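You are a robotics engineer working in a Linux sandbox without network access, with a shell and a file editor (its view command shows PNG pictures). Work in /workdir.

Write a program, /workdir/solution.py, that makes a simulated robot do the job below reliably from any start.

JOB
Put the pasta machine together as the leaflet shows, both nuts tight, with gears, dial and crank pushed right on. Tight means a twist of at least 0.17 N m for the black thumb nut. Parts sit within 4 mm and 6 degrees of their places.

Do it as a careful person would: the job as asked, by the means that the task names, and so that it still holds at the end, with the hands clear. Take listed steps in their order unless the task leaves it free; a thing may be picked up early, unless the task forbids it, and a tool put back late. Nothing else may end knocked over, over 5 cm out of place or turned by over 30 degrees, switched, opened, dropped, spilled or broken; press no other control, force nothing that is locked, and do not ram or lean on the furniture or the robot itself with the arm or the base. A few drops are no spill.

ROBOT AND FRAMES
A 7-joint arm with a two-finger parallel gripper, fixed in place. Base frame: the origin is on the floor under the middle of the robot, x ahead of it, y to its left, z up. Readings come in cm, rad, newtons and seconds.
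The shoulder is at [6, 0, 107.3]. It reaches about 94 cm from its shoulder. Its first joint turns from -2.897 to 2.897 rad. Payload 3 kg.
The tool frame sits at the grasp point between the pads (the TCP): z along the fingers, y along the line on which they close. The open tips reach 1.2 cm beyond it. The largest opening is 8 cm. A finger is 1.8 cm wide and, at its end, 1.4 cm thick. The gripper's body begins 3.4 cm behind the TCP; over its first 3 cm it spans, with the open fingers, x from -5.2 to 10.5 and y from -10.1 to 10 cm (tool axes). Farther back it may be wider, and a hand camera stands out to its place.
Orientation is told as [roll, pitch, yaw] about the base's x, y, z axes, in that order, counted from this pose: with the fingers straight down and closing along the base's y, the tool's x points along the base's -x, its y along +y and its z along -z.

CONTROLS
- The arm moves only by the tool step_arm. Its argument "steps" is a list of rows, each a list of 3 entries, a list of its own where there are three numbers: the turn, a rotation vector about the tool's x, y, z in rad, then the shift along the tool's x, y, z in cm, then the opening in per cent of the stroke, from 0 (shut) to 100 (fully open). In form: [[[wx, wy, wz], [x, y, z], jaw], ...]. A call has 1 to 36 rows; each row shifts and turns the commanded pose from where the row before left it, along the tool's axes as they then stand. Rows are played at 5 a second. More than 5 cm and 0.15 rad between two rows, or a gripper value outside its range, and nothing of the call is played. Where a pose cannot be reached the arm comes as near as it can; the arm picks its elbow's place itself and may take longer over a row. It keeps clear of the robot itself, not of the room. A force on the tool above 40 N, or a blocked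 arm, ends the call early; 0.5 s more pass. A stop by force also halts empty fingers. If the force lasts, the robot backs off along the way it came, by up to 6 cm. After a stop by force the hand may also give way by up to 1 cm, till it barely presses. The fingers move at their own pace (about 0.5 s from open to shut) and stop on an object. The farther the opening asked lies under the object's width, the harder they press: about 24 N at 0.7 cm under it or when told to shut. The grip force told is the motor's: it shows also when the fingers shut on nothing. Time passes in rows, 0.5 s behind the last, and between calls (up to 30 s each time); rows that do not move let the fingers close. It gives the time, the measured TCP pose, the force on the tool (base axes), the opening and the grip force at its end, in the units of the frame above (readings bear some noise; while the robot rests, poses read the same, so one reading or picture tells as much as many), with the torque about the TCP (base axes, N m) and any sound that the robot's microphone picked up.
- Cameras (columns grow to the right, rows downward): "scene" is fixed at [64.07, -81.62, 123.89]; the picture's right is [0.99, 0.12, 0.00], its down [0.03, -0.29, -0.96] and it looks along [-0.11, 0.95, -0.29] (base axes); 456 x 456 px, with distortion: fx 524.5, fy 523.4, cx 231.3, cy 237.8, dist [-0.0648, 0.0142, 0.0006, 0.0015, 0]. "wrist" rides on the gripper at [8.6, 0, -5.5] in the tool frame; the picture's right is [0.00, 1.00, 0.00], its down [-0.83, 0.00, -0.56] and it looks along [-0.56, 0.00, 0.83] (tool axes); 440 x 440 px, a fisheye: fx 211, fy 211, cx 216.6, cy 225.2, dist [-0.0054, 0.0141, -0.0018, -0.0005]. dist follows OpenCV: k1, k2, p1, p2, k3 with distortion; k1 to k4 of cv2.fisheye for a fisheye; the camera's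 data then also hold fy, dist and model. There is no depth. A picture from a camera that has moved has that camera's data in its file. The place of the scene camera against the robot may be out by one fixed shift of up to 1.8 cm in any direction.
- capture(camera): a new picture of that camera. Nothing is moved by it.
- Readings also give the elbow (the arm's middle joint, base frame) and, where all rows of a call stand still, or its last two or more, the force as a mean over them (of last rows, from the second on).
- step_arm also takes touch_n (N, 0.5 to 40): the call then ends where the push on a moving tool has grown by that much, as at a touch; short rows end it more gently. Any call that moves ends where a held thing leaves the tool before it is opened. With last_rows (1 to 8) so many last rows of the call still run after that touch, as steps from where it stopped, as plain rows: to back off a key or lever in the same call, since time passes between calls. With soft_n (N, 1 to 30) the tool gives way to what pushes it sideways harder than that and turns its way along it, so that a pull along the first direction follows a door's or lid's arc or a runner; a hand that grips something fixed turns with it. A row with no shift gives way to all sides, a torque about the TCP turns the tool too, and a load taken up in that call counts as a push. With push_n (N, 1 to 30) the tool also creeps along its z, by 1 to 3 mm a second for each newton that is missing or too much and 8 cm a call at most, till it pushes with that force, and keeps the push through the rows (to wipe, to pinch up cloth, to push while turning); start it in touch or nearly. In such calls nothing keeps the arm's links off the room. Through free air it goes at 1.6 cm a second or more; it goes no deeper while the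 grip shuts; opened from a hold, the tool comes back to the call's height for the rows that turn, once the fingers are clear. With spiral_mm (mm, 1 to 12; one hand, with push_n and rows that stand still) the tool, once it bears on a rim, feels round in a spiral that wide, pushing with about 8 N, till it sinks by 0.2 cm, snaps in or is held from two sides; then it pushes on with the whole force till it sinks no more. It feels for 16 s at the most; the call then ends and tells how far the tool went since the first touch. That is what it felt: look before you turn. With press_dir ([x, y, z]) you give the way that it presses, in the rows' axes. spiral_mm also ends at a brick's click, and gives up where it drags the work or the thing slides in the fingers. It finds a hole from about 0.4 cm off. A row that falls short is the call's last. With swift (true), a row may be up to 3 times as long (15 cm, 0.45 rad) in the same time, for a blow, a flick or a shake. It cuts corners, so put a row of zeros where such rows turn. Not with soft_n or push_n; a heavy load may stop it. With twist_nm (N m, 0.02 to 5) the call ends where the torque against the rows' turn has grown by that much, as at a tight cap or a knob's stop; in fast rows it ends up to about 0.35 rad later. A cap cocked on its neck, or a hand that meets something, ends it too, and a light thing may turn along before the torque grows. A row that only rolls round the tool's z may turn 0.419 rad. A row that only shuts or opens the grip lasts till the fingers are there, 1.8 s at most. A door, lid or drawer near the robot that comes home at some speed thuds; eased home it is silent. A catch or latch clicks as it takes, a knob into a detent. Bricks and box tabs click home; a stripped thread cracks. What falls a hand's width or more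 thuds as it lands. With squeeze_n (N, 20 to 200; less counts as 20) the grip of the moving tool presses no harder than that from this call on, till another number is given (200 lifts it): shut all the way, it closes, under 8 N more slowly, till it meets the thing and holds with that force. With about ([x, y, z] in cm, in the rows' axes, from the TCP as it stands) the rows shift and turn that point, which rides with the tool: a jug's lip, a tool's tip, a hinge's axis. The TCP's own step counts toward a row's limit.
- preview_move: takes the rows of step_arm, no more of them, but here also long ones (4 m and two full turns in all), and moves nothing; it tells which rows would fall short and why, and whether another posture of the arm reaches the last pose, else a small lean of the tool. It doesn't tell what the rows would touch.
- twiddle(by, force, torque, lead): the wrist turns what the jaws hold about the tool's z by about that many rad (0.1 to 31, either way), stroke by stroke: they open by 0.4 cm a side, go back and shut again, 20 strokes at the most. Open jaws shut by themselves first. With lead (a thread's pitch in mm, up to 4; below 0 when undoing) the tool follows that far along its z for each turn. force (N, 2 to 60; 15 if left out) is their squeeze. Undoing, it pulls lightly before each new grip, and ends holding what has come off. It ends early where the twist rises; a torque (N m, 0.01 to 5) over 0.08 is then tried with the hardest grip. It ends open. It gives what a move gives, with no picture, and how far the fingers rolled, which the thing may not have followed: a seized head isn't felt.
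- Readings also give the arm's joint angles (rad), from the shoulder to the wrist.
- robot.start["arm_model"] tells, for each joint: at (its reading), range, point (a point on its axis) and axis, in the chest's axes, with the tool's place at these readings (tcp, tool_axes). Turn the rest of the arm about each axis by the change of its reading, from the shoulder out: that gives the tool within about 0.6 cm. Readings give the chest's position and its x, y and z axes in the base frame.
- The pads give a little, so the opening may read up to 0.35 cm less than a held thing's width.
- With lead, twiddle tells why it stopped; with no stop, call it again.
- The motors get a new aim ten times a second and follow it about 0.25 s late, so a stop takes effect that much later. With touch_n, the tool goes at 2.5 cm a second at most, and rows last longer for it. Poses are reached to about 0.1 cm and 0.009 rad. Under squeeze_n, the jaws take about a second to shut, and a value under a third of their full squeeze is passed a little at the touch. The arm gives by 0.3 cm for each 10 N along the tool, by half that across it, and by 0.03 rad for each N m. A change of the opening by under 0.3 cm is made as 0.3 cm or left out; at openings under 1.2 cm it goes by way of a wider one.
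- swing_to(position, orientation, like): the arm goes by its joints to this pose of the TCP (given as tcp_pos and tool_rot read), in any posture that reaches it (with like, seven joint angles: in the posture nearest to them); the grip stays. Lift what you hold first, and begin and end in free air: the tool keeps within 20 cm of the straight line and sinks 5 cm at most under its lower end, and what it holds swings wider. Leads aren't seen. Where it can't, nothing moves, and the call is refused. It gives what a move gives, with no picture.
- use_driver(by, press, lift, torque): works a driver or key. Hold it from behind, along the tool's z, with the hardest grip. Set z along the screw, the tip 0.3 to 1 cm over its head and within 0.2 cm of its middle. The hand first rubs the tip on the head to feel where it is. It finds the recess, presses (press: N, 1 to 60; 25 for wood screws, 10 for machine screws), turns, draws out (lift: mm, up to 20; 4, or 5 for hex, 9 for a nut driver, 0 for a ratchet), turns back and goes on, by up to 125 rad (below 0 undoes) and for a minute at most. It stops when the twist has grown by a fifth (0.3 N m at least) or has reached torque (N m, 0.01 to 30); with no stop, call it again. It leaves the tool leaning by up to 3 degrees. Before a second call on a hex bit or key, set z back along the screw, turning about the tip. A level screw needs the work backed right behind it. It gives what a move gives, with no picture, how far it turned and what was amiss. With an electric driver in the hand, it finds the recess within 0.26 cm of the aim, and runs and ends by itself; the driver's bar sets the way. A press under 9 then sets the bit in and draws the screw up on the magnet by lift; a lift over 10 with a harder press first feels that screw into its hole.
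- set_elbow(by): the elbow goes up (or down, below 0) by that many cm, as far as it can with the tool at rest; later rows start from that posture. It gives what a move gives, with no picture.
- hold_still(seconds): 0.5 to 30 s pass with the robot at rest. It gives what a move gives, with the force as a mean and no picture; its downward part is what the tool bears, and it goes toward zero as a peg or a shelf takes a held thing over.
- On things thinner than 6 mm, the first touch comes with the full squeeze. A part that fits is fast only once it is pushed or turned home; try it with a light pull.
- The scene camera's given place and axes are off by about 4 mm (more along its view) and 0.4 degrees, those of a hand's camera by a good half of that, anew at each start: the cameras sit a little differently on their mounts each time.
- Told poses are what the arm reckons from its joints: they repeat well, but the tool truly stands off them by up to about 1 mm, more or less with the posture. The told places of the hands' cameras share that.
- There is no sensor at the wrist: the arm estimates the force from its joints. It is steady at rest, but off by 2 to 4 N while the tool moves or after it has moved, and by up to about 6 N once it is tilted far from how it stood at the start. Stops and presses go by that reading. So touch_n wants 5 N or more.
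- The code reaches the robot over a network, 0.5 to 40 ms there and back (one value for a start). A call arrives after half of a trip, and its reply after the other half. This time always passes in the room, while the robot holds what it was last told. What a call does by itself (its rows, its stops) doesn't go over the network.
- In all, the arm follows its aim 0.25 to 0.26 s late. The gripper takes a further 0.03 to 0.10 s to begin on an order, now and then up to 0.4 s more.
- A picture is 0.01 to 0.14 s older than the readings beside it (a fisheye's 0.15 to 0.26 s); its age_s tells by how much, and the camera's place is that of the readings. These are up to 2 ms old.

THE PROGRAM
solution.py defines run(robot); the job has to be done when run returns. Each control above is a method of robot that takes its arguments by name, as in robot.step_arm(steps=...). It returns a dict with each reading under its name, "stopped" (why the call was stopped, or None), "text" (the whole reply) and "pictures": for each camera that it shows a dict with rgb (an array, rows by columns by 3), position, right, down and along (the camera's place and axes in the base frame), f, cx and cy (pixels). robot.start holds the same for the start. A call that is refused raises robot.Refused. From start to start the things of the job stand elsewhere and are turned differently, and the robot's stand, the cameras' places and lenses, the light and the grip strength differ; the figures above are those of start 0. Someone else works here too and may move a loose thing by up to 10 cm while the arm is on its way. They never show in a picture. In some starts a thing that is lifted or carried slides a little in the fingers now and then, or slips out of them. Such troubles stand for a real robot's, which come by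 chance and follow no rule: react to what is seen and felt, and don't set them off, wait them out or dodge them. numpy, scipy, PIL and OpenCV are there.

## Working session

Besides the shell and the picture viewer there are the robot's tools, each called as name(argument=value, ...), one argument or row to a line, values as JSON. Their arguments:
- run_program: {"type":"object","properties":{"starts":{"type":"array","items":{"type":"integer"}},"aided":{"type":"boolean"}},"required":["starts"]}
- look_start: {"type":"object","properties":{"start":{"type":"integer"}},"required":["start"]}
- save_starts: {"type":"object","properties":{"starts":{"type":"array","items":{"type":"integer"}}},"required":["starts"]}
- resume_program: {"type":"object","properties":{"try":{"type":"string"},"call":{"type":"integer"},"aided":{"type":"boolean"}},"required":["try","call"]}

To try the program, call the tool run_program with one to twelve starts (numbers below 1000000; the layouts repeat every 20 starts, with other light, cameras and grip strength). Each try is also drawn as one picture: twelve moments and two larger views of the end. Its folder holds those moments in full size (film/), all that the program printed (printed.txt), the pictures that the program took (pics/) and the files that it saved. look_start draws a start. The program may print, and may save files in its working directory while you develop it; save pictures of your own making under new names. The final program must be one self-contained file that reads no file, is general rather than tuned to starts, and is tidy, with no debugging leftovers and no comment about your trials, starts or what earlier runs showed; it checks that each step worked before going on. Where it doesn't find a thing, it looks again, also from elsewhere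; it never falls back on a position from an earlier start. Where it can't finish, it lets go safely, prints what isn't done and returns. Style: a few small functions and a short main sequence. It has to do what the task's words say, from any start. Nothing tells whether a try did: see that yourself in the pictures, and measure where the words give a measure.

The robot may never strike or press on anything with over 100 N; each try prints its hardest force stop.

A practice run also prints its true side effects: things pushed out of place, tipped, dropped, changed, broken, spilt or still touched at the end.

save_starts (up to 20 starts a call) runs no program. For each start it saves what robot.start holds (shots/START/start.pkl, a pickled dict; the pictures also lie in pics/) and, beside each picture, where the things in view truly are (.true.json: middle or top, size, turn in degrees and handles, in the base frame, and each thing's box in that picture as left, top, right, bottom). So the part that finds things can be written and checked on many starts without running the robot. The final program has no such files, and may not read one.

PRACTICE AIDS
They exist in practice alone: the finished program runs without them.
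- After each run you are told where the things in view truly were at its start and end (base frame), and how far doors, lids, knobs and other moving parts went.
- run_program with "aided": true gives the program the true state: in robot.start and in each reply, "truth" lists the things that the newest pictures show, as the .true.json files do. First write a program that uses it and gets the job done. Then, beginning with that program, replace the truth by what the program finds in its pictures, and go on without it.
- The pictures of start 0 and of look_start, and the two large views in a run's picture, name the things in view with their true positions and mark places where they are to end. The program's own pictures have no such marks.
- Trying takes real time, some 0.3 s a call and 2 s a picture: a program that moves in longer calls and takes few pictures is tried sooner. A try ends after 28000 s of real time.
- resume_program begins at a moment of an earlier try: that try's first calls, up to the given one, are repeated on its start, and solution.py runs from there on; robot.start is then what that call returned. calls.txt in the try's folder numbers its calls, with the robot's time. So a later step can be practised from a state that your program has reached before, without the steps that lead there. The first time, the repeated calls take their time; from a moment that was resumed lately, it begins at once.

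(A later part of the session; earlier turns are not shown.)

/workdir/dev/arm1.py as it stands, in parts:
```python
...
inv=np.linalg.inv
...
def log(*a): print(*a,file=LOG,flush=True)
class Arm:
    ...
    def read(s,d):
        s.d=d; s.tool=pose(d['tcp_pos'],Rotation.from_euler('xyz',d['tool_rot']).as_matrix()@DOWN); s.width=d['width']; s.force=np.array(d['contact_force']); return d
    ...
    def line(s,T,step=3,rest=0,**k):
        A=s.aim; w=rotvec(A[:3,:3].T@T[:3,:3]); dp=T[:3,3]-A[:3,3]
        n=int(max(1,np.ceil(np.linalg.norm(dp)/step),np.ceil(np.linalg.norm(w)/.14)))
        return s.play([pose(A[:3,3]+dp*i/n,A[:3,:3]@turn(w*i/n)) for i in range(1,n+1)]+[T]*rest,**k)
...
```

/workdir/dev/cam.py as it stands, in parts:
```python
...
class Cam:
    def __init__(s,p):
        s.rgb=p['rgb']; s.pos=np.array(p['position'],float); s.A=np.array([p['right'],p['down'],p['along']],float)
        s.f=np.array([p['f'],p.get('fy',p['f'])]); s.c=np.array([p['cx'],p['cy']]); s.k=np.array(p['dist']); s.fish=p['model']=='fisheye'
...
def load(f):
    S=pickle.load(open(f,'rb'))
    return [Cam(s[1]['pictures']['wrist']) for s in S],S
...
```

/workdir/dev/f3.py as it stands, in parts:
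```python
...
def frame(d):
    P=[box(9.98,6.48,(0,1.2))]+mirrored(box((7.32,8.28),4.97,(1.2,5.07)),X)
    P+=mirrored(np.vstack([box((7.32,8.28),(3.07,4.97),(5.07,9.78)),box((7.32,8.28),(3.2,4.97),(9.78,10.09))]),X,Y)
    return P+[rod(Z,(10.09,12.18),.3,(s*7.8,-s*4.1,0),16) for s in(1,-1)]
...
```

View /workdir/v/a.png

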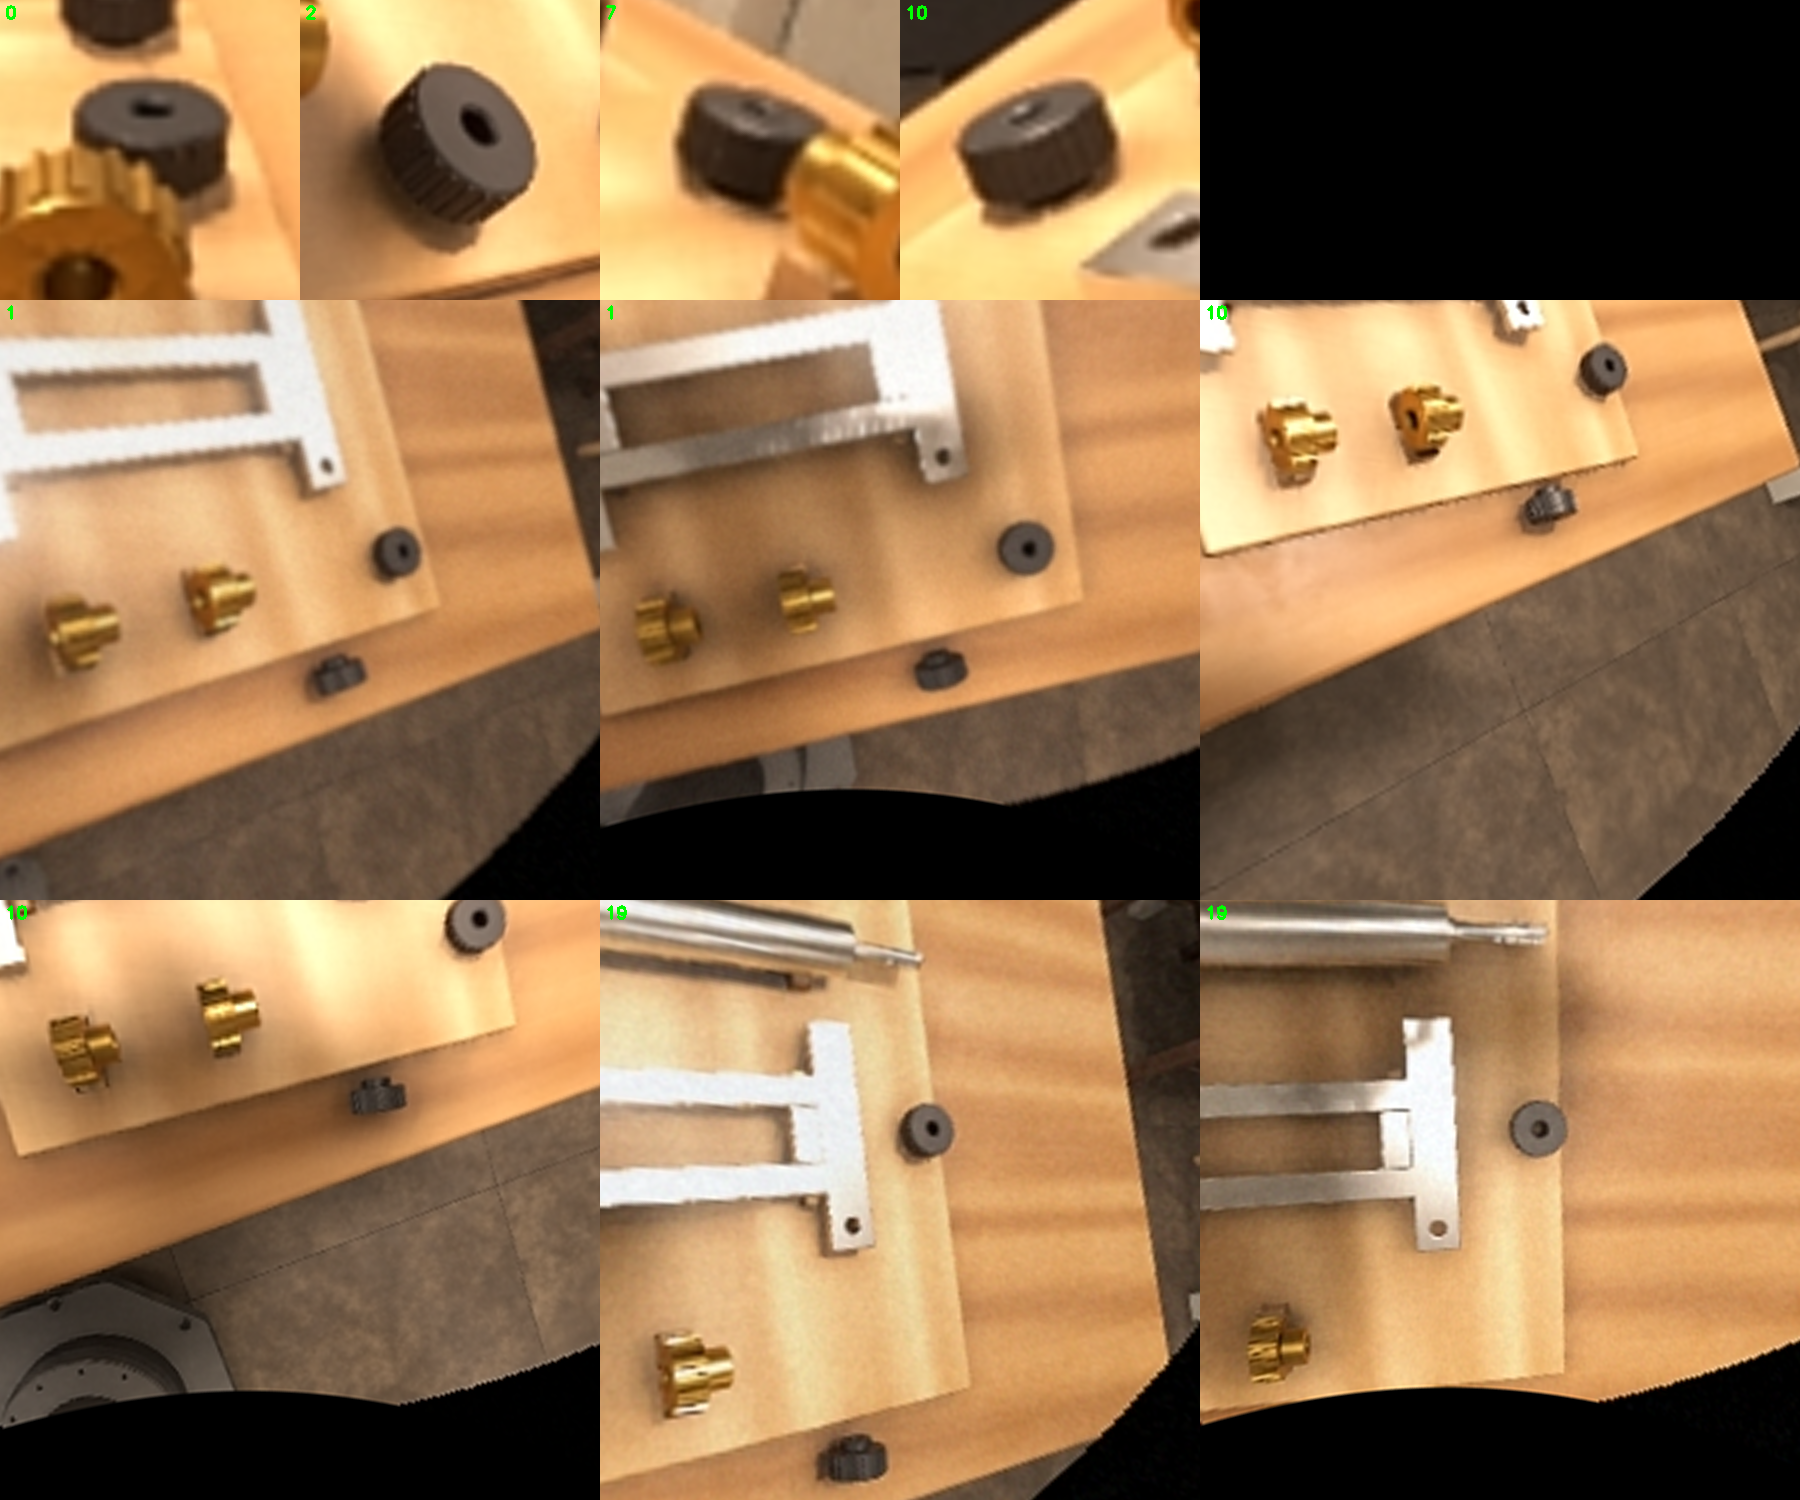

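```bash
mkdir -p /workdir/src; cd /workdir/src; cat > a_geo.py <<'E'
"""Assembles the pasta machine in the leaflet's order, guided by the wrist camera.

Lengths are in cm, angles in rad, forces in N. Poses are 4 x 4 matrices in the base frame.
"""
from dataclasses import dataclass
from functools import lru_cache
from itertools import product

import cv2
import numpy as np
from numpy.linalg import inv, norm
from scipy.spatial import ConvexHull
from scipy.spatial.transform import Rotation

X, Y, Z = np.eye(3)
DEGREE = np.pi / 180


class Setback(Exception):
    """A step did not work out."""


# ---------------------------------------------------------------- geometry

def unit(vectors):
    return vectors / (norm(vectors, axis=-1, keepdims=True) + 1e-12)


def dot(a, b):
    return (a * b).sum(-1)


def pose(place=(0, 0, 0), rotation=np.eye(3)):
    matrix = np.eye(4)
    matrix[:3, :3], matrix[:3, 3] = rotation, place
    return matrix


def turn(vector, place=(0, 0, 0)):
    """The pose that is turned by a rotation vector."""
    return pose(place, Rotation.from_rotvec(vector).as_matrix())


def rotvec(matrix):
    return Rotation.from_matrix(matrix[:3, :3]).as_rotvec()


def tipping(start, end):
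    """The shortest rotation vector from one direction to another."""
    return unit(np.cross(start, end)) * np.arccos(np.clip(start @ end, -1, 1))


def apply(matrix, points):
    return np.asarray(points) @ matrix[:3, :3].T + matrix[:3, 3]


def box(x, y, z):
    """Corners of a box; each span is a pair, or a half width about zero."""
    return np.array(list(product(*(span if np.ndim(span) else (-span, span) for span in (x, y, z)))), float)


def rod(axis, span, radius, at=(0, 0, 0)):
    """Corners of a cylinder along a coordinate axis."""
    angle = np.arange(24) * np.pi / 12
    ring = radius * (np.outer(np.cos(angle), np.roll(axis, 1)) + np.outer(np.sin(angle), np.roll(axis, 2)))
    return np.vstack([ring + axis * end + at for end in span])


def mirrored(corners, *axes):
    pieces = [corners]
    for axis in axes:
        pieces += [piece * (1 - 2 * axis) for piece in pieces]
    return pieces


class Solid:
    """A union of convex pieces, with points sampled along its edges."""

    def __init__(self, *pieces, spacing=0.25):
        hulls = [ConvexHull(piece) for piece in pieces]
        planes = [np.unique(hull.equations.round(6) + 0.0, axis=0) for hull in hulls]
        self.corners = np.vstack(pieces)
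        self.radius = norm(self.corners, axis=1).max()
        self.planes = np.vstack(planes)
        self.first = np.cumsum([0] + [len(each) for each in planes[:-1]])
        edges = np.array([row for hull in hulls for row in self.sample(hull, spacing)]).transpose(1, 0, 2)
        point, _, one, two = edges
        buried = np.maximum(self.depth(point + 0.02 * one - 0.01 * two), self.depth(point + 0.02 * two - 0.01 * one))
        self.edges = edges[:, buried < 0]
        self.skin = np.vstack([self.corners, self.edges[0, ::2]])

    @staticmethod
    def sample(hull, spacing):
        """Yields points on a hull's edges, each with the edge's direction and its two faces' normals."""
        for face, others in enumerate(hull.neighbors):
            for corner, other in enumerate(others):
                one, two = hull.equations[[face, other], :3]
                if face < other and one @ two < 0.9999:
                    a, b = hull.points[np.delete(hull.simplices[face], corner)]
                    count = max(1, round(norm(b - a) / spacing))
                    yield from ([a + (b - a) * (n + 0.5) / count, unit(b - a), one, two] for n in range(count))

    def depth(self, points):
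        """How deep points lie inside (negative: outside)."""
        height = self.planes[:, :3] @ points.T + self.planes[:, 3:]
        return -np.maximum.reduceat(height, self.first).min(0)

    def hides(self, eye, points):
        """Which points are hidden from the eye."""
        slope = self.planes[:, :3] @ (points - eye).T + 1e-12
        crossing = -(self.planes[:, :3] @ eye + self.planes[:, 3] + 0.01)[:, None] / slope
        enter = np.maximum.reduceat(np.where(slope < 0, crossing, 0), self.first)
        leave = np.minimum.reduceat(np.where(slope > 0, crossing, 1), self.first)
        return (enter < leave).any(0)

    def outline(self, eye):
        """The edge points that the eye sees, their directions, and which lie on a silhouette."""
        point, tangent, one, two = self.edges
        sees_one, sees_two = dot(eye - point, one) > 0, dot(eye - point, two) > 0
        keep = np.where(dot(one, two) > 0.9, sees_one ^ sees_two, sees_one | sees_two)
        keep[keep] = ~self.hides(eye, point[keep])
        return point[keep], tangent[keep], (sees_one ^ sees_two)[keep]


@lru_cache(None)
def hand(width):
    """The gripper with its camera and wrist, in the tool frame."""
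    half = width / 2
    return Solid(*mirrored(box(0.9, (half, half + 1.4), (-0.6, 1.2)), Y),
                 *mirrored(box(1.05, (half + 0.25, half + 2.6), (-3.4, -0.6)), Y),
                 np.vstack([box(1.85, 10.1, (-3.4, -4)), box(2.4, 10.1, (-9, -10))]),
                 box((-5.2, -2), 1.7, (-4.6, -10)), box((8.7, 10.5), 1.4, (-4.7, -8)),
                 box((2, 8.7), 1.4, (-5.9, -10)), box(5, 5, (-10.5, -30)), spacing=0.5)


E
cat > b_parts.py <<'E'
# ---------------------------------------------------------------- the parts

TABLE, BOARD = 74.5, 75.3
STUDS = [(7.8, -4.1, 0), (-7.8, 4.1, 0)]
FLANGES = mirrored(box((0.55, 0.84), (2.72, 3.6), 1.25), X, Y)
BEARING = [box(0.55, 3, (-1.25, 0.83)), box(0.55, 0.85, (0.83, 1.25)),
           *mirrored(box(0.55, (1.85, 3), (0.83, 1.25)), Y), *FLANGES]
SHAPES = {
    "frame": Solid(
        box(9.98, 6.48, (0, 1.2)), *mirrored(box((7.32, 8.28), 4.97, (1.2, 5.08)), X),
        *mirrored(np.vstack([box((7.32, 8.28), (3.07, 4.97), (5.08, 9.78)),
                             box((7.32, 8.28), (3.2, 4.97), (9.78, 10.1))]), X, Y),
        *(rod(Z, (10.1, 12.18), 0.3, stud) for stud in STUDS),
        *mirrored(box((6.62, 7.32), (1.25, 1.5), (3.7, 4.83)), X, Y),
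        *mirrored(box((6.62, 7.32), (2.1, 2.36), (3.7, 4.83)), X, Y)),
    "catcher": Solid(
        box(6.4, 5, (0, 0.15)), *mirrored(box(6.4, (4.85, 5), (0.15, 1.6)), Y),
        *mirrored(box((6.25, 6.4), 4.85, (0.15, 1.6)), X), box(1.5, (-5.6, -5), (0.4, 2.6))),
    "wiper": Solid(box(7.2, 0.2, 1.1)),
    "lower bearing": Solid(*BEARING, spacing=0.15),
    "roller": Solid(rod(X, (-6.8, 6.8), 1.25), rod(X, (-11, 11), 0.4), spacing=0.35),
    "upper bearing": Solid(*(piece * (1, 1, -1) for piece in BEARING), spacing=0.15),
    "cover": Solid(
        *mirrored(box((6.82, 8.8), 5.1, 0.3), X), *mirrored(box(6.82, (1.3, 2.6), 0.3), Y),
        *mirrored(box((5.57, 6.82), 1.3, 0.3), X), *(rod(Z, (-0.3, 0.33), 0.38, stud) for stud in STUDS)),
    "nut": Solid(rod(Z, (-0.16, 0.8), 1.28), rod(Z, (-0.8, -0.16), 0.65), rod(Z, (0, 0.83), 0.36), spacing=0.15),
    "hopper": Solid(
        *mirrored(box(5.5, (2.12, 2.4), (0.19, 1.9)), Y),
        *mirrored(np.vstack([box(5.5, (2.12, 2.4), (0.18, 0.19)), box(5.5, (1.1, 1.38), (-1.25, -1.24))]), Y),
        *mirrored(np.vstack([box((5.22, 5.5), 2.12, (0.19, 1.9)), box((5.22, 5.5), 1.1, (-1.25, -1.24))]), X),
        *mirrored(box(5.5, (0.7, 0.92), (-1.9, -1.24)), Y)),
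    "gear": Solid(rod(X, (-1.1, 0.1), 1.28), rod(X, (0.1, 1.1), 0.75), rod(X, (-1.13, 1.13), 0.43), spacing=0.15),
    "dial": Solid(rod(X, (-1.4, 1.4), 1.6), rod(X, (0, 1.43), 0.48), spacing=0.15),
    "crank": Solid(rod(X, (0.1, 3.9), 0.8), box((0.1, 0.6), (0, 5.3), 0.57),
                   rod(X, (-3.9, 0.1), 0.78, (0, 4.8, 0)), spacing=0.15),
}


@dataclass(eq=False)
class Thing:
    name: str
    shape: Solid
    pose: np.ndarray

    @property
    def place(self):
        return self.pose[:3, 3]


E
cat > c_see.py <<'E'
# ---------------------------------------------------------------- seeing

MOUNT = pose((8.567, 0, -5.46), np.array([[0, 1, 0], unit(np.array([-0.827, 0, -0.562])),
                                          unit(np.array([-0.562, 0, 0.827]))]).T)


class View:
    """A picture of the wrist camera, with the poses of the tool and the camera."""

    def __init__(self, picture, width, mount):
        self.rgb = picture["rgb"].astype(np.float32)
        self.focal = np.array([picture["f"], picture["fy"]])
        self.middle = np.array([picture["cx"], picture["cy"]])
        self.bend = np.r_[picture["dist"][::-1], 1]
        axes = Rotation.from_matrix(np.transpose([picture["right"], picture["down"], picture["along"]]))
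        self.tool = pose(picture["position"], axes.as_matrix()) @ inv(MOUNT)
        self.camera = self.tool @ mount
        self.hand = Thing("hand", hand(round(max(0, width - 0.1), 1)), self.tool)

    @property
    def eye(self):
        return self.camera[:3, 3]

    def project(self, points):
        local = (points - self.eye) @ self.camera[:3, :3]
        angle = np.arctan2(norm(local[..., :2], axis=-1), local[..., 2])
        return unit(local[..., :2]) * (angle * np.polyval(self.bend, angle ** 2))[..., None] * self.focal + self.middle

    def sample(self, pixels):
        return cv2.remap(self.rgb, pixels.astype(np.float32), None, cv2.INTER_CUBIC)

    def covers(self, pixels):
        return (norm(pixels - self.middle, axis=-1) < 218) & (np.abs(pixels - 220).max(-1) < 214)

    def outline(self, shape, place, others):
        """The shape's edges that are in the picture and not behind the hand or other things."""
        points, tangents, rim = shape.outline(apply(inv(place), self.eye))
        world = apply(place, points)
        keep = self.covers(self.project(world))
        sight = place[:3, 3] - self.eye
        for other in [self.hand, *others]:
            offset = other.place - self.eye
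            if norm(offset - sight * np.clip(offset @ sight / (sight @ sight), 0, 1)) < other.shape.radius + shape.radius:
                back = inv(other.pose)
                keep[keep] = ~other.shape.hides(apply(back, self.eye), apply(back, world[keep]))
        return points[keep], tangents[keep], rim[keep]

    def edges(self, points, tangents, reach):
        """Pixel offsets to the picture's nearest edges, their change with each point, and their weights."""
        pixels = self.project(points)
        along = unit(self.project(points + 0.05 * tangents) - pixels)
        across = along[:, ::-1] * (1, -1)
        slopes = np.stack([dot(self.project(points + axis / 1000) - pixels, across) for axis in (X, Y, Z)], 1) * 1000
        steps = np.arange(-round(3 * reach) - 2, round(3 * reach) + 3) / 2
        profile = sum(self.sample((pixels + k * along)[:, None] + steps[:, None] * across[:, None]) for k in (-1, 0, 1))
        change = norm(profile[:, 2:] - profile[:, :-2], axis=2) / 3
        before, peak, after, steps = change[:, :-2], change[:, 1:-1], change[:, 2:], steps[2:-2]
        merit = ((peak >= before) & (peak > after)) * np.sqrt(peak) * np.exp(-(steps / reach) ** 2)
        best = np.arange(len(merit)), merit.argmax(1)
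        before, peak, after = before[best], peak[best], after[best]
        offsets = steps[best[1]] + np.clip((before - after) / np.minimum(before - 2 * peak + after, -1e-6), -1, 1) / 4
        return offsets, slopes, (merit[best] > 0) * peak ** 2 / (peak ** 2 + 144) / (1 + (2.5 * offsets / reach) ** 2) ** 2


def edge_terms(view, outline, place, reach, *bases):
    """Edge offsets and weights of a placed outline, with their change under a small motion in each basis."""
    points = apply(place, outline[0])
    offsets, slopes, weights = view.edges(points, outline[1] @ place[:3, :3].T, reach)
    columns = [part @ basis[:3, :3] for basis in bases for part in (slopes, np.cross(points - basis[:3, 3], slopes))]
    return np.hstack(columns), offsets, weights


def solve(terms, stiffness, drift):
    """One weighted least-squares step, held back toward zero drift."""
    change, offsets, weights = (np.concatenate(each) for each in zip(*terms))
    weighted = change.T * weights / 3
    return np.linalg.solve(weighted @ change + np.diag(stiffness), weighted @ offsets - stiffness * drift)


def fit(shape, start, views, others, spread, reach=5, basis=None):
    """Lays a shape's edges on the pictures. Returns its pose and the share of its silhouette that is seen.

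    The spread is how far the start may be off: three shifts and three turns, in the basis.
    """
    basis = pose(start[:3, 3]) if basis is None else basis
    place, drift, outlines = start, np.zeros(6), []
    for step, search in enumerate(np.geomspace(reach, 1.5, 8)):
        if step in (0, 4):
            outlines = [(view, view.outline(shape, place, others)) for view in views]
            outlines = [(view, outline) for view, outline in outlines if len(outline[0]) > 8]
        if not outlines:
            return start, 0.0
        terms = [edge_terms(view, outline, place, search, basis) for view, outline in outlines]
        drift += solve(terms, np.array(spread, float) ** -2, drift)
        place = basis @ turn(drift[3:], drift[:3]) @ inv(basis) @ start
    rims = np.concatenate([term[2][outline[2]] for term, (_, outline) in zip(terms, outlines)])
    return place, (rims > 0.12).sum() / (len(rims) + 5)


def calibrate(frame, views, mount):
    """Finds the frame's pose and the camera's true mount together. Returns the mount."""
    for reach in np.geomspace(9, 1.5, 12):
        terms = [edge_terms(view, view.outline(frame.shape, frame.pose, []), frame.pose, reach, frame.pose, view.camera)
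                 for view in views]
        error = inv(MOUNT) @ mount
        drift = np.r_[0, 0, frame.place[2] - TABLE, tipping(Z, frame.pose[:3, 2]) @ frame.pose[:3, :3],
                      -error[:3, 3], -rotvec(error)]
        step = solve(terms, np.array([2, 2, 0.1, 0.003, 0.003, 0.2] + [0.3] * 3 + [0.007] * 3) ** -2, drift)
        frame.pose = frame.pose @ turn(step[3:6], step[:3])
        mount = mount @ turn(-step[9:], -step[6:9])
        for view in views:
            view.camera = view.tool @ mount
    return mount


E
cat > ../dev/lib.py <<'E'
import glob,pickle,time,sys
for _f in sorted(glob.glob('/workdir/src/[a-y]_*.py')): exec(compile(open(_f).read(),_f,'exec'))
np.set_printoptions(suppress=True,precision=3,linewidth=170)
def sheet(ims,cols,out='/workdir/v/a.png'):
    ims=list(ims)
    while len(ims)%cols: ims.append(ims[0]*0)
    cv2.imwrite(out,np.vstack([np.hstack(ims[j:j+cols]) for j in range(0,len(ims),cols)])[...,::-1])
exec(open('/workdir/dev/draw.py').read())
def truth_things(T):
    out=[]
    names={'pasta machine frame':'frame','flour catcher':'catcher','roller wiper':'wiper','pasta roller':'roller','roller cover':'cover','feed hopper':'hopper','brass gear':'gear','thickness dial':'dial','pasta crank':'crank'}
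    for t in T:
        n=names.get(t['name'],t['name']); 
        if n not in SHAPES: continue
        yaw=t['yaw']+{'roller':90,'gear':180,'dial':180,'crank':90}.get(n,0)
        P=turn(Z*yaw*DEGREE,t['centre'])@pose({'frame':(0,0,-6.1),'catcher':(0,.3,-1.3),'crank':(0,-2.4,0)}.get(n,(0,0,0)))
        th=Thing(n,SHAPES[n],P); th.tilt=t['tilt']; out.append(th)
    return out
E
cat > ../dev/draw.py <<'E'
def picture(view,P,half,items=(),others=(),n=400,text=''):
    "upright pinhole view at P with outlines of items [(shape,pose)]"
    P=np.asarray(P,float); d=P-view.eye; L=norm(d); d=d/L
    r=-view.camera[:3,0]; r=unit(r-d*(r@d)); dn=np.cross(d,r)
    a=(np.arange(n)-(n-1)/2)*2*half/n
    im=np.ascontiguousarray(np.clip(view.sample(view.project(P+a[None,:,None]*r+a[:,None,None]*dn)),0,255).astype(np.uint8))
    for k,(shape,T) in enumerate(items):
        q=apply(T,view.outline(shape,T,others if k==0 else list(others)+[Thing('',*items[0])])[0])-view.eye
        for u,v in np.stack([q@r,q@dn],-1)*(L/(q@d))[:,None]*n/(2*half)+(n-1)/2:
            if 0<=u<n and 0<=v<n: cv2.circle(im,(int(u*16),int(v*16)),12,[(0,255,0),(0,255,255),(255,0,255)][k%3],-1,cv2.LINE_AA,4)
    cv2.putText(im,text,(4,15),0,.5,(0,0,0),3); cv2.putText(im,text,(4,15),0,.5,(255,255,255),1)
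    return im
E
cd ../dev; cat > t2.py <<'E'
from lib import *
out={}
ims=[]
for st in (0,1,2,5,6,8,10,11,13,15,16,19):
    S=pickle.load(open(f'../runs/009_start{st}/shots.pkl','rb'))
    V=[View(s[1]['pictures']['wrist'],8,MOUNT) for s in S[:-1]]
    TT=truth_things(S[-1][1]['truth']); fr=TT[0]; p0=fr.pose.copy()
    t=time.time(); cal=[v for v,s in zip(V,S) if s[0]!='survey']
    m=calibrate(fr,cal,MOUNT); e=inv(MOUNT)@m
    for v in V: v.camera=v.tool@m
    sc=[fit(fr.shape,fr.pose,[v],[],[.1]*3+[.005]*3,2) for v in V]
    print(st,len(cal),'%.1fs'%(time.time()-t),(fr.place-p0[:3,3]).round(2),e[:3,3].round(2),rotvec(e).round(4),[round(float(s[1]),2) for s in sc[:4]],'dev',np.abs([s[0][:3,3]-fr.place for s in sc[:4]]).max(0).round(2))
    out[st]=(m,fr.pose)
pickle.dump(out,open('cal9.pkl','wb'))
E
python3 t2.py
```

```text
0 4 0.6s [ 0.15 -0.   -0.01] [0.23 0.2  0.32] [-0.002  0.002  0.001] [0.91, 0.9, 0.77, 0.87] dev [0.02 0.01 0.02]
1 4 0.6s [-0.1  -0.06 -0.  ] [ 0.08  0.18 -0.19] [ 0.001  0.004 -0.003] [0.85, 0.88, 0.7, 0.86] dev [0.02 0.02 0.03]
2 4 0.7s [ 0.07 -0.02  0.02] [0.06 0.16 0.1 ] [ 0.002  0.005 -0.002] [0.9, 0.87, 0.82, 0.92] dev [0.03 0.02 0.03]
5 4 0.7s [-0.12  0.04 -0.05] [ 0.33  0.07 -0.25] [-0.     0.004 -0.001] [0.87, 0.9, 0.82, 0.93] dev [0.02 0.02 0.02]Traceback (most recent call last):
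  File "/workdir/dev/t2.py", line 9, in <module>
    m=calibrate(fr,cal,MOUNT); e=inv(MOUNT)@m
  File "/workdir/src/c_see.py", line 103, in calibrate
    terms = [edge_terms(view, view.outline(frame.shape, frame.pose, []), frame.pose, reach, frame.pose, view.camera)
             ~~~~~~~~~~^^^^^^^^^^^^^^^^^^^^^^^^^^^^^^^^^^^^^^^^^^^^^^^^^^^^^^^^^^^^^^^^^^^^^^^^^^^^^^^^^^^^^^^^^^^^^
  File "/workdir/src/c_see.py", line 68, in edge_terms
    offsets, slopes, weights = view.edges(points, outline[1] @ place[:3, :3].T, reach)
                               ~~~~~~~~~~^^^^^^^^^^^^^^^^^^^^^^^^^^^^^^^^^^^^^^^^^^^^^
  File "/workdir/src/c_see.py", line 55, in edges
    profile = sum(self.sample((pixels + k * along)[:, None] + steps[:, None] * across[:, None]) for k in (-1, 0, 1))
  File "/workdir/src/c_see.py", line 55, in <genexpr>
    profile = sum(self.sample((pixels + k * along)[:, None] + steps[:, None] * across[:, None]) for k in (-1, 0, 1))
                  ~~~~~~~~~~~^^^^^^^^^^^^^^^^^^^^^^^^^^^^^^^^^^^^^^^^^^^^^^^^^^^^^^^^^^^^^^^^^^
  File "/workdir/src/c_see.py", line 30, in sample
    return cv2.remap(self.rgb, pixels.astype(np.float32), None, cv2.INTER_CUBIC)
           ~~~~~~~~~^^^^^^^^^^^^^^^^^^^^^^^^^^^^^^^^^^^^^^^^^^^^^^^^^^^^^^^^^^^^
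cv2.error: OpenCV(4.12.0) /io/opencv/modules/imgproc/src/imgwarp.cpp:1703: error: (-215:Assertion failed) !_map1.empty() in function 'remap'
```

```bash
cd /workdir/src; python3 - <<'E'
s=open('c_see.py').read()
s=s.replace('''def edge_terms(view, outline,''','''def outlines(views, shape, place, others):
    pairs = [(view, view.outline(shape, place, others)) for view in views]
    return [(view, outline) for view, outline in pairs if len(outline[0]) > 8]


def edge_terms(view, outline,''')
s=s.replace('''    place, drift, outlines = start, np.zeros(6), []
''','''    place, drift, seen = start, np.zeros(6), []
''').replace('''            outlines = [(view, view.outline(shape, place, others)) for view in views]
            outlines = [(view, outline) for view, outline in outlines if len(outline[0]) > 8]
        if not outlines:''','''            seen = outlines(views, shape, place, others)
        if not seen:''').replace("for view, outline in outlines]\n        drift +=","for view, outline in seen]\n        drift +=").replace("zip(terms, outlines)","zip(terms, seen)")
s=s.replace('''edge_terms(view, view.outline(frame.shape, frame.pose, []), frame.pose, reach, frame.pose, view.camera)
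                 for view in views]''','''edge_terms(view, outline, frame.pose, reach, frame.pose, view.camera)
                 for view, outline in outlines(views, frame.shape, frame.pose, [])]''')
open('c_see.py','w').write(s)
E
cd ../dev; python3 t2.py; cat > t3.py <<'E'
from lib import *
cal=pickle.load(open('cal9.pkl','rb'))
pts={}
for st in cal:
    S=pickle.load(open(f'../runs/009_start{st}/shots.pkl','rb'))
    V=[View(s[1]['pictures']['wrist'],8,cal[st][0]) for s in S[:-1] if s[0]=='survey']
    TT=truth_things(S[-1][1]['truth'])
    for v in V:
        g=np.stack(np.meshgrid(np.arange(-15,15.),np.arange(-15,15.),[0]),-1).reshape(1,-1,3)+[*apply(v.tool,[0,0,0])[:2],TABLE]
        c=v.sample(v.project(g))[0]; w=np.median(c[(c[:,0]>1.5*c[:,2])],0)
        pts.setdefault('wood',[]).append((c[::8]+2)/w); pts.setdefault('raw',[]).append(w[None])
        for t in TT:
            if norm((t.place-v.eye)[:2])>22 or t.tilt not in(0,90): continue
            lo,hi=t.shape.corners.min(0),t.shape.corners.max(0); q=np.random.uniform(lo,hi,(600,3)); q=q[t.shape.depth(q)>(.05 if t.name in('catcher','hopper') else .14)][:40]
            if len(q)==0: continue
            W=apply(t.pose,q); px=v.project(W); k=v.covers(px)&~v.hand.shape.hides(apply(inv(v.tool),v.eye),apply(inv(v.tool),W))
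            if k.any(): pts.setdefault(t.name,[]).append((v.sample(px[k][None])[0].clip(0,255)+2)/w)
raw=np.vstack(pts.pop('raw')); print(np.percentile(raw,[0,10,50,90,100],axis=0)); print(np.percentile(raw[:,1:]/raw[:,:1],[0,10,50,90,100],axis=0))
ims=[]
for n,p in pts.items():
    p=np.log(np.vstack(p).clip(.01)); a=p[:,1]-p[:,0]; b=p[:,2]-p[:,1]; l=p[:,1]
    im=np.full((300,300,3),30,np.uint8)
    for k in np.arange(-1.5,1.6,.25): 
        cv2.line(im,(int(150+k*120),0),(int(150+k*120),300),(90,90,90) if k==0 else (50,50,50)); cv2.line(im,(0,int(150-k*120)),(300,int(150-k*120)),(90,90,90) if k==0 else (50,50,50))
    for x,y,z in zip(a,b,l): cv2.circle(im,(int(150+x*120),int(150-y*120)),0,(255,255,255) if z>.2 else (0,255,0) if z>-.25 else (255,160,0) if z>-.7 else (255,0,255),-1)
    cv2.putText(im,n,(4,15),0,.5,(255,255,255),1); ims.append(im)
sheet(ims,4)
E
python3 t3.py
```

```text
0 4 0.6s [ 0.15 -0.   -0.01] [0.23 0.2  0.32] [-0.002  0.002  0.001] [0.91, 0.9, 0.77, 0.87] dev [0.02 0.01 0.02]
1 4 0.6s [-0.1  -0.06 -0.  ] [ 0.08  0.18 -0.19] [ 0.001  0.004 -0.003] [0.85, 0.88, 0.7, 0.86] dev [0.02 0.02 0.03]
2 4 0.6s [ 0.07 -0.02  0.02] [0.06 0.16 0.1 ] [ 0.002  0.005 -0.002] [0.9, 0.87, 0.82, 0.92] dev [0.03 0.02 0.03]
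5 4 0.5s [-0.12  0.04 -0.05] [ 0.33  0.07 -0.25] [-0.     0.004 -0.001] [0.87, 0.9, 0.82, 0.93] dev [0.02 0.02 0.02]Traceback (most recent call last):
  File "/workdir/dev/t2.py", line 9, in <module>
    m=calibrate(fr,cal,MOUNT); e=inv(MOUNT)@m
  File "/workdir/src/c_see.py", line 112, in calibrate
    step = solve(terms, np.array([2, 2, 0.1, 0.003, 0.003, 0.2] + [0.3] * 3 + [0.007] * 3) ** -2, drift)
  File "/workdir/src/c_see.py", line 80, in solve
    change, offsets, weights = (np.concatenate(each) for each in zip(*terms))
    ^^^^^^^^^^^^^^^^^^^^^^^^
ValueError: not enough values to unpack (expected 3, got 0)
Traceback (most recent call last):
  File "/workdir/dev/t3.py", line 2, in <module>
    cal=pickle.load(open('cal9.pkl','rb'))
                    ~~~~^^^^^^^^^^^^^^^^^
FileNotFoundError: [Errno 2] No such file or directory: 'cal9.pkl'
```

View /workdir/v/a.png

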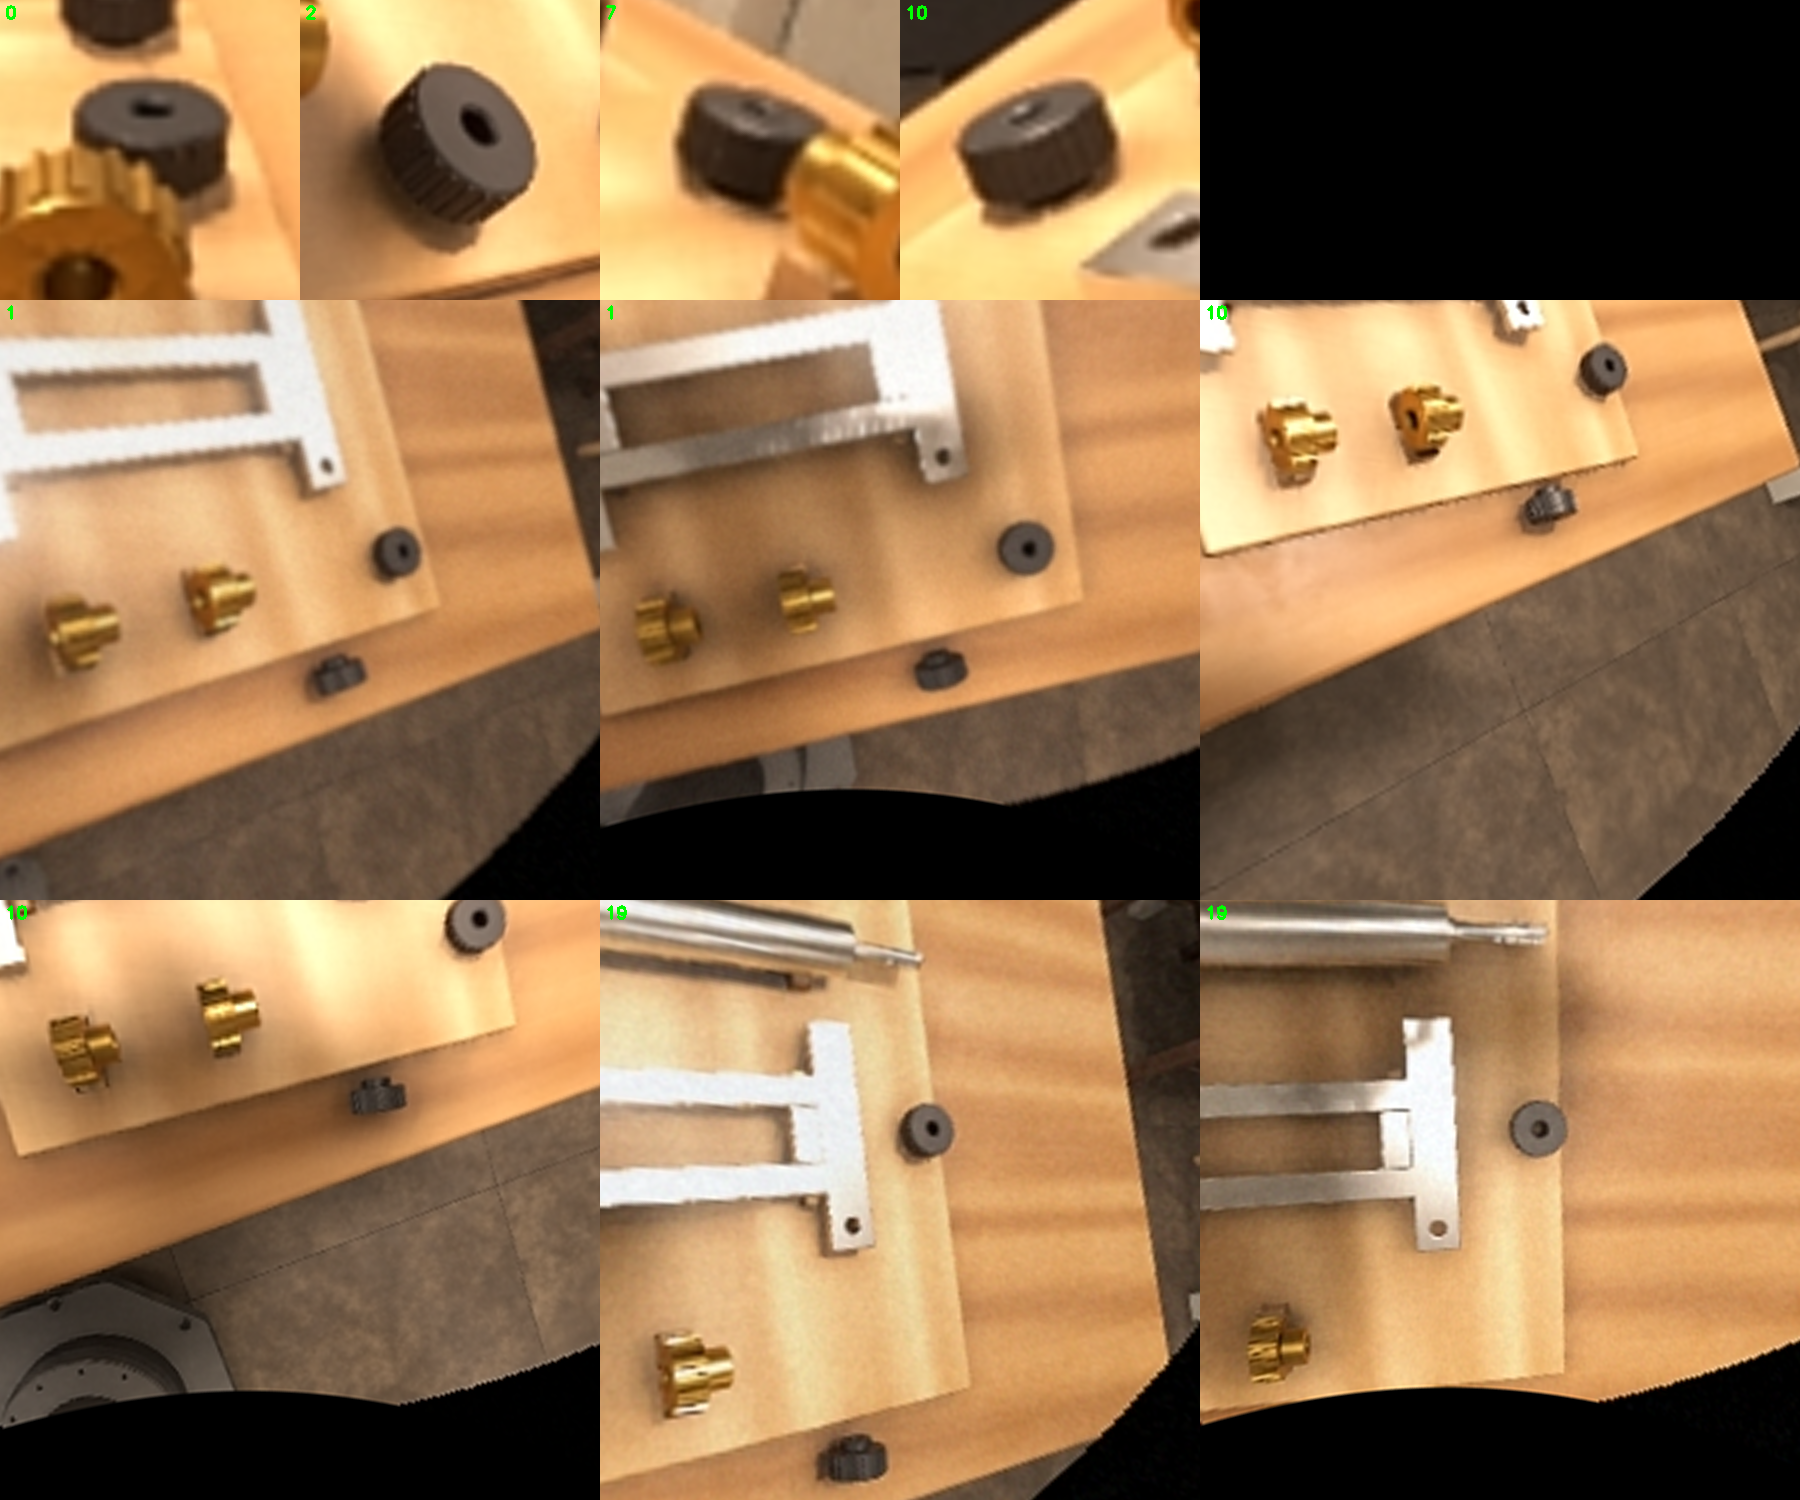

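```bash
cd /workdir/dev; python3 - <<'E'
from lib import *
for st in (6,8):
    S=pickle.load(open(f'../runs/009_start{st}/shots.pkl','rb'))
    print([s[0] for s in S]); print([(t['name'],t['centre']) for t in S[-1][1]['truth']][:4]); print([(t['name'],t['centre']) for t in S[0][1]['truth']][:3], S[0][2])
E
```

```text
['first', 'cal', 'cal', 'cal', 'survey', 'survey', 'survey', 'survey', 'survey', 'survey', 'survey', 'start']
[('pasta machine frame', [52.6, 38.1, 80.6]), ('lower bearing', [37.5, 57.7, 76.5]), ('upper bearing', [31.5, 75.1, 76.5]), ('roller wiper', [40.3, 65.1, 76.4])]
[('pasta machine frame', [52.6, 38.1, 80.6]), ('lower bearing', [37.5, 57.7, 76.5]), ('upper bearing', [31.5, 75.1, 76.5])] [49.76 36.61 99.38]
['first', 'cal', 'cal', 'cal', 'survey', 'survey', 'survey', 'survey', 'survey', 'survey', 'survey', 'start']
[('pasta machine frame', [45.7, 39.3, 80.6]), ('lower bearing', [25.8, 78.9, 76.5]), ('upper bearing', [27.1, 63.0, 76.5]), ('roller wiper', [31.6, 69.9, 76.4])]
[('pasta machine frame', [45.7, 39.3, 80.6]), ('lower bearing', [25.8, 78.9, 76.5]), ('upper bearing', [27.1, 63.0, 76.5])] [44.06 36.49 99.43]
```

```bash
cd /workdir/dev; python3 - <<'E'
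from lib import *
S=pickle.load(open(f'../runs/009_start6/shots.pkl','rb'))
V=[View(s[1]['pictures']['wrist'],8,MOUNT) for s in S[:-1]]
fr=truth_things(S[-1][1]['truth'])[0]; print(fr.pose,S[-1][1]['truth'][0])
for v in V[:4]: print(v.tool[:3,3],[len(x) for x in v.outline(fr.shape,fr.pose,[])],v.project(fr.place), v.focal, v.middle, v.bend)
print({k:v for k,v in S[0][1]['pictures']['wrist'].items() if k!='rgb'})
E
```

```text
[[ 0.469  0.883  0.    52.6  ]
 [-0.883  0.469  0.    38.1  ]
 [ 0.     0.     1.    74.5  ]
 [ 0.     0.     0.     1.   ]] {'name': 'pasta machine frame', 'centre': [52.6, 38.1, 80.6], 'size': [20.0, 13.0, 12.2], 'yaw': -62.0, 'tilt': 0, 'foot_top_z': [74.5, 86.7]}
[49.728 36.55  99.435] [1061, 1061, 1061] [216.494 178.411] [211. 211.] [216.6 225.2] [-0.001 -0.002  0.014 -0.005  1.   ]
[53.783 35.626 91.065] [914, 914, 914] [217.624 202.767] [211. 211.] [216.6 225.2] [-0.001 -0.002  0.014 -0.005  1.   ]
[47.023 35.103 93.066] [1002, 1002, 1002] [216.423 150.879] [211. 211.] [216.6 225.2] [-0.001 -0.002  0.014 -0.005  1.   ]
[51.275 40.473 91.055] [914, 914, 914] [215.46  202.741] [211. 211.] [216.6 225.2] [-0.001 -0.002  0.014 -0.005  1.   ]
{'position': array([ 42.19,  32.54, 104.94]), 'right': array([-0.469,  0.883,  0.002]), 'down': array([0.734, 0.388, 0.558]), 'along': array([ 0.492,  0.263, -0.83 ]), 'f': 211.0, 'cx': 216.6, 'cy': 225.2, 'fy': 211.0, 'dist': array([-0.005,  0.014, -0.002, -0.001]), 'model': 'fisheye', 'age_s': 0.181}
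```

```bash
cd /workdir/dev; python3 - <<'E'
from lib import *
import lib
for st in (6,8,10):
    S=pickle.load(open(f'../runs/009_start{st}/shots.pkl','rb'))
    V=[View(s[1]['pictures']['wrist'],8,MOUNT) for s in S[:-1]]
    fr=truth_things(S[-1][1]['truth'])[0]
    old=lib.solve
    def sv(t,s,d):
        r=old(t,s,d); print(r); return r
    lib.solve=sv
    try: calibrate(fr,V[:4],MOUNT)
    except Exception as e: print('fail',st,fr.name,fr.pose)
    lib.solve=old
    break
E
```

```text
[ 0.036 -0.081 -0.113 -0.002  0.001 -0.    -0.007 -0.062  0.183 -0.002  0.001  0.001]
[ 0.011 -0.022 -0.043 -0.     0.    -0.002  0.003 -0.017  0.067 -0.     0.    -0.002]
[-0.    -0.006 -0.017 -0.     0.    -0.001  0.002 -0.003  0.021  0.     0.    -0.001]
[-0.001 -0.001 -0.003  0.     0.    -0.001 -0.002  0.004  0.007  0.     0.    -0.001]
[ 0.     0.003  0.008  0.    -0.    -0.    -0.004  0.004  0.01   0.     0.    -0.   ]
[ 0.002  0.005  0.015  0.001 -0.    -0.    -0.005  0.002  0.011  0.     0.    -0.   ]
[ 0.001  0.006  0.017  0.001 -0.    -0.    -0.     0.004  0.012  0.     0.    -0.   ]
[ 0.002  0.004  0.012  0.001 -0.     0.    -0.001  0.011  0.008  0.001  0.     0.   ]
[ 0.002  0.003  0.008  0.    -0.     0.     0.001  0.01   0.005  0.001 -0.     0.   ]
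[ 0.002  0.002  0.006  0.    -0.     0.     0.002  0.008  0.003  0.    -0.     0.   ]
fail 6 frame [[ 0.465  0.885 -0.    52.55 ]
 [-0.885  0.465 -0.    38.01 ]
 [ 0.     0.001  1.    74.39 ]
 [ 0.     0.     0.     1.   ]]
```

```bash
cd /workdir/src; python3 - <<'E'
s=open('a_geo.py').read()
s=s[:s.index('@lru_cache(None)')]+'''@lru_cache(None)
def hand(width, whole=True):
    """The gripper in the tool frame; the whole of it includes the camera and the wrist."""
    half = width / 2
    front = [*mirrored(box(0.9, (half, half + 1.4), (-0.6, 1.2)), Y),
             *mirrored(box(1.05, (half + 0.25, half + 2.6), (-3.4, -0.6)), Y),
             np.vstack([box(1.85, 10.1, (-3.4, -4)), box(2.4, 10.1, (-9, -10))])]
    rest = [box((-5.2, -2), 1.7, (-4.6, -10)), box((7.7, 10.5), 1.4, (-4.7, -8)),
            box((2, 7.7), 1.4, (-6.5, -10)), box(5, 5, (-10.5, -30))]
    return Solid(*front, *rest * whole, spacing=0.5)


'''
open('a_geo.py','w').write(s)
s=open('c_see.py').read()
s=s.replace("hand(round(max(0, width - 0.1), 1))","hand(round(max(0, width - 0.1), 1), False)")
open('c_see.py','w').write(s)
E
cd ../dev; python3 t2.py && python3 t3.py
```

```text
0 4 0.6s [ 0.15 -0.   -0.01] [0.23 0.2  0.32] [-0.002  0.002  0.001] [0.91, 0.9, 0.77, 0.87] dev [0.02 0.01 0.02]
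1 4 0.6s [-0.1  -0.06 -0.  ] [ 0.08  0.18 -0.19] [ 0.001  0.004 -0.003] [0.85, 0.88, 0.7, 0.86] dev [0.02 0.02 0.03]
2 4 0.6s [ 0.07 -0.02  0.02] [0.06 0.16 0.1 ] [ 0.002  0.005 -0.002] [0.9, 0.87, 0.82, 0.92] dev [0.03 0.02 0.03]
5 4 0.5s [-0.12  0.04 -0.05] [ 0.33  0.07 -0.25] [-0.     0.004 -0.001] [0.87, 0.9, 0.82, 0.93] dev [0.02 0.02 0.02]
6 4 0.6s [-0.05 -0.09 -0.1 ] [ 0.01  0.03 -0.33] [-0.002 -0.002  0.002] [0.85, 0.91, 0.76, 0.89] dev [0.02 0.01 0.04]
8 4 0.5s [-0.08  0.07 -0.06] [-0.21  0.06  0.36] [0.001 0.004 0.002] [0.85, 0.88, 0.87, 0.92] dev [0.01 0.01 0.01]
10 4 0.6s [ 0.   -0.1  -0.01] [-0.02 -0.    0.05] [-0.002  0.001 -0.001] [0.88, 0.94, 0.81, 0.91] dev [0.01 0.01 0.01]
11 4 0.6s [ 0.14  0.13 -0.02] [-0.15  0.16 -0.26] [ 0.    -0.    -0.006] [0.88, 0.89, 0.76, 0.92] dev [0.01 0.01 0.03]
13 4 0.6s [-0.08  0.05 -0.06] [-0.25 -0.01  0.23] [-0.002  0.     0.002] [0.86, 0.91, 0.78, 0.89] dev [0.01 0.02 0.03]
15 4 0.6s [-0.01  0.02  0.02] [-0.02 -0.04 -0.67] [-0.004  0.001  0.003] [0.89, 0.9, 0.76, 0.9] dev [0.03 0.02 0.04]
16 4 0.6s [ 0.01 -0.02 -0.01] [ 0.1   0.12 -0.02] [-0.003  0.003 -0.005] [0.88, 0.89, 0.69, 0.92] dev [0.02 0.01 0.02]
19 4 0.6s [ 0.11  0.12 -0.01] [-0.12  0.23 -0.04] [0.005 0.001 0.001] [0.9, 0.96, 0.79, 0.88] dev [0.01 0.01 0.02]
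[[149.163 100.877  64.632]
 [170.295 113.571  70.768]
 [191.935 136.454  91.191]
 [231.632 167.554 109.905]
 [242.731 178.369 119.785]]
[[0.621 0.386]
 [0.653 0.418]
 [0.709 0.464]
 [0.744 0.507]
 [0.804 0.553]]
```

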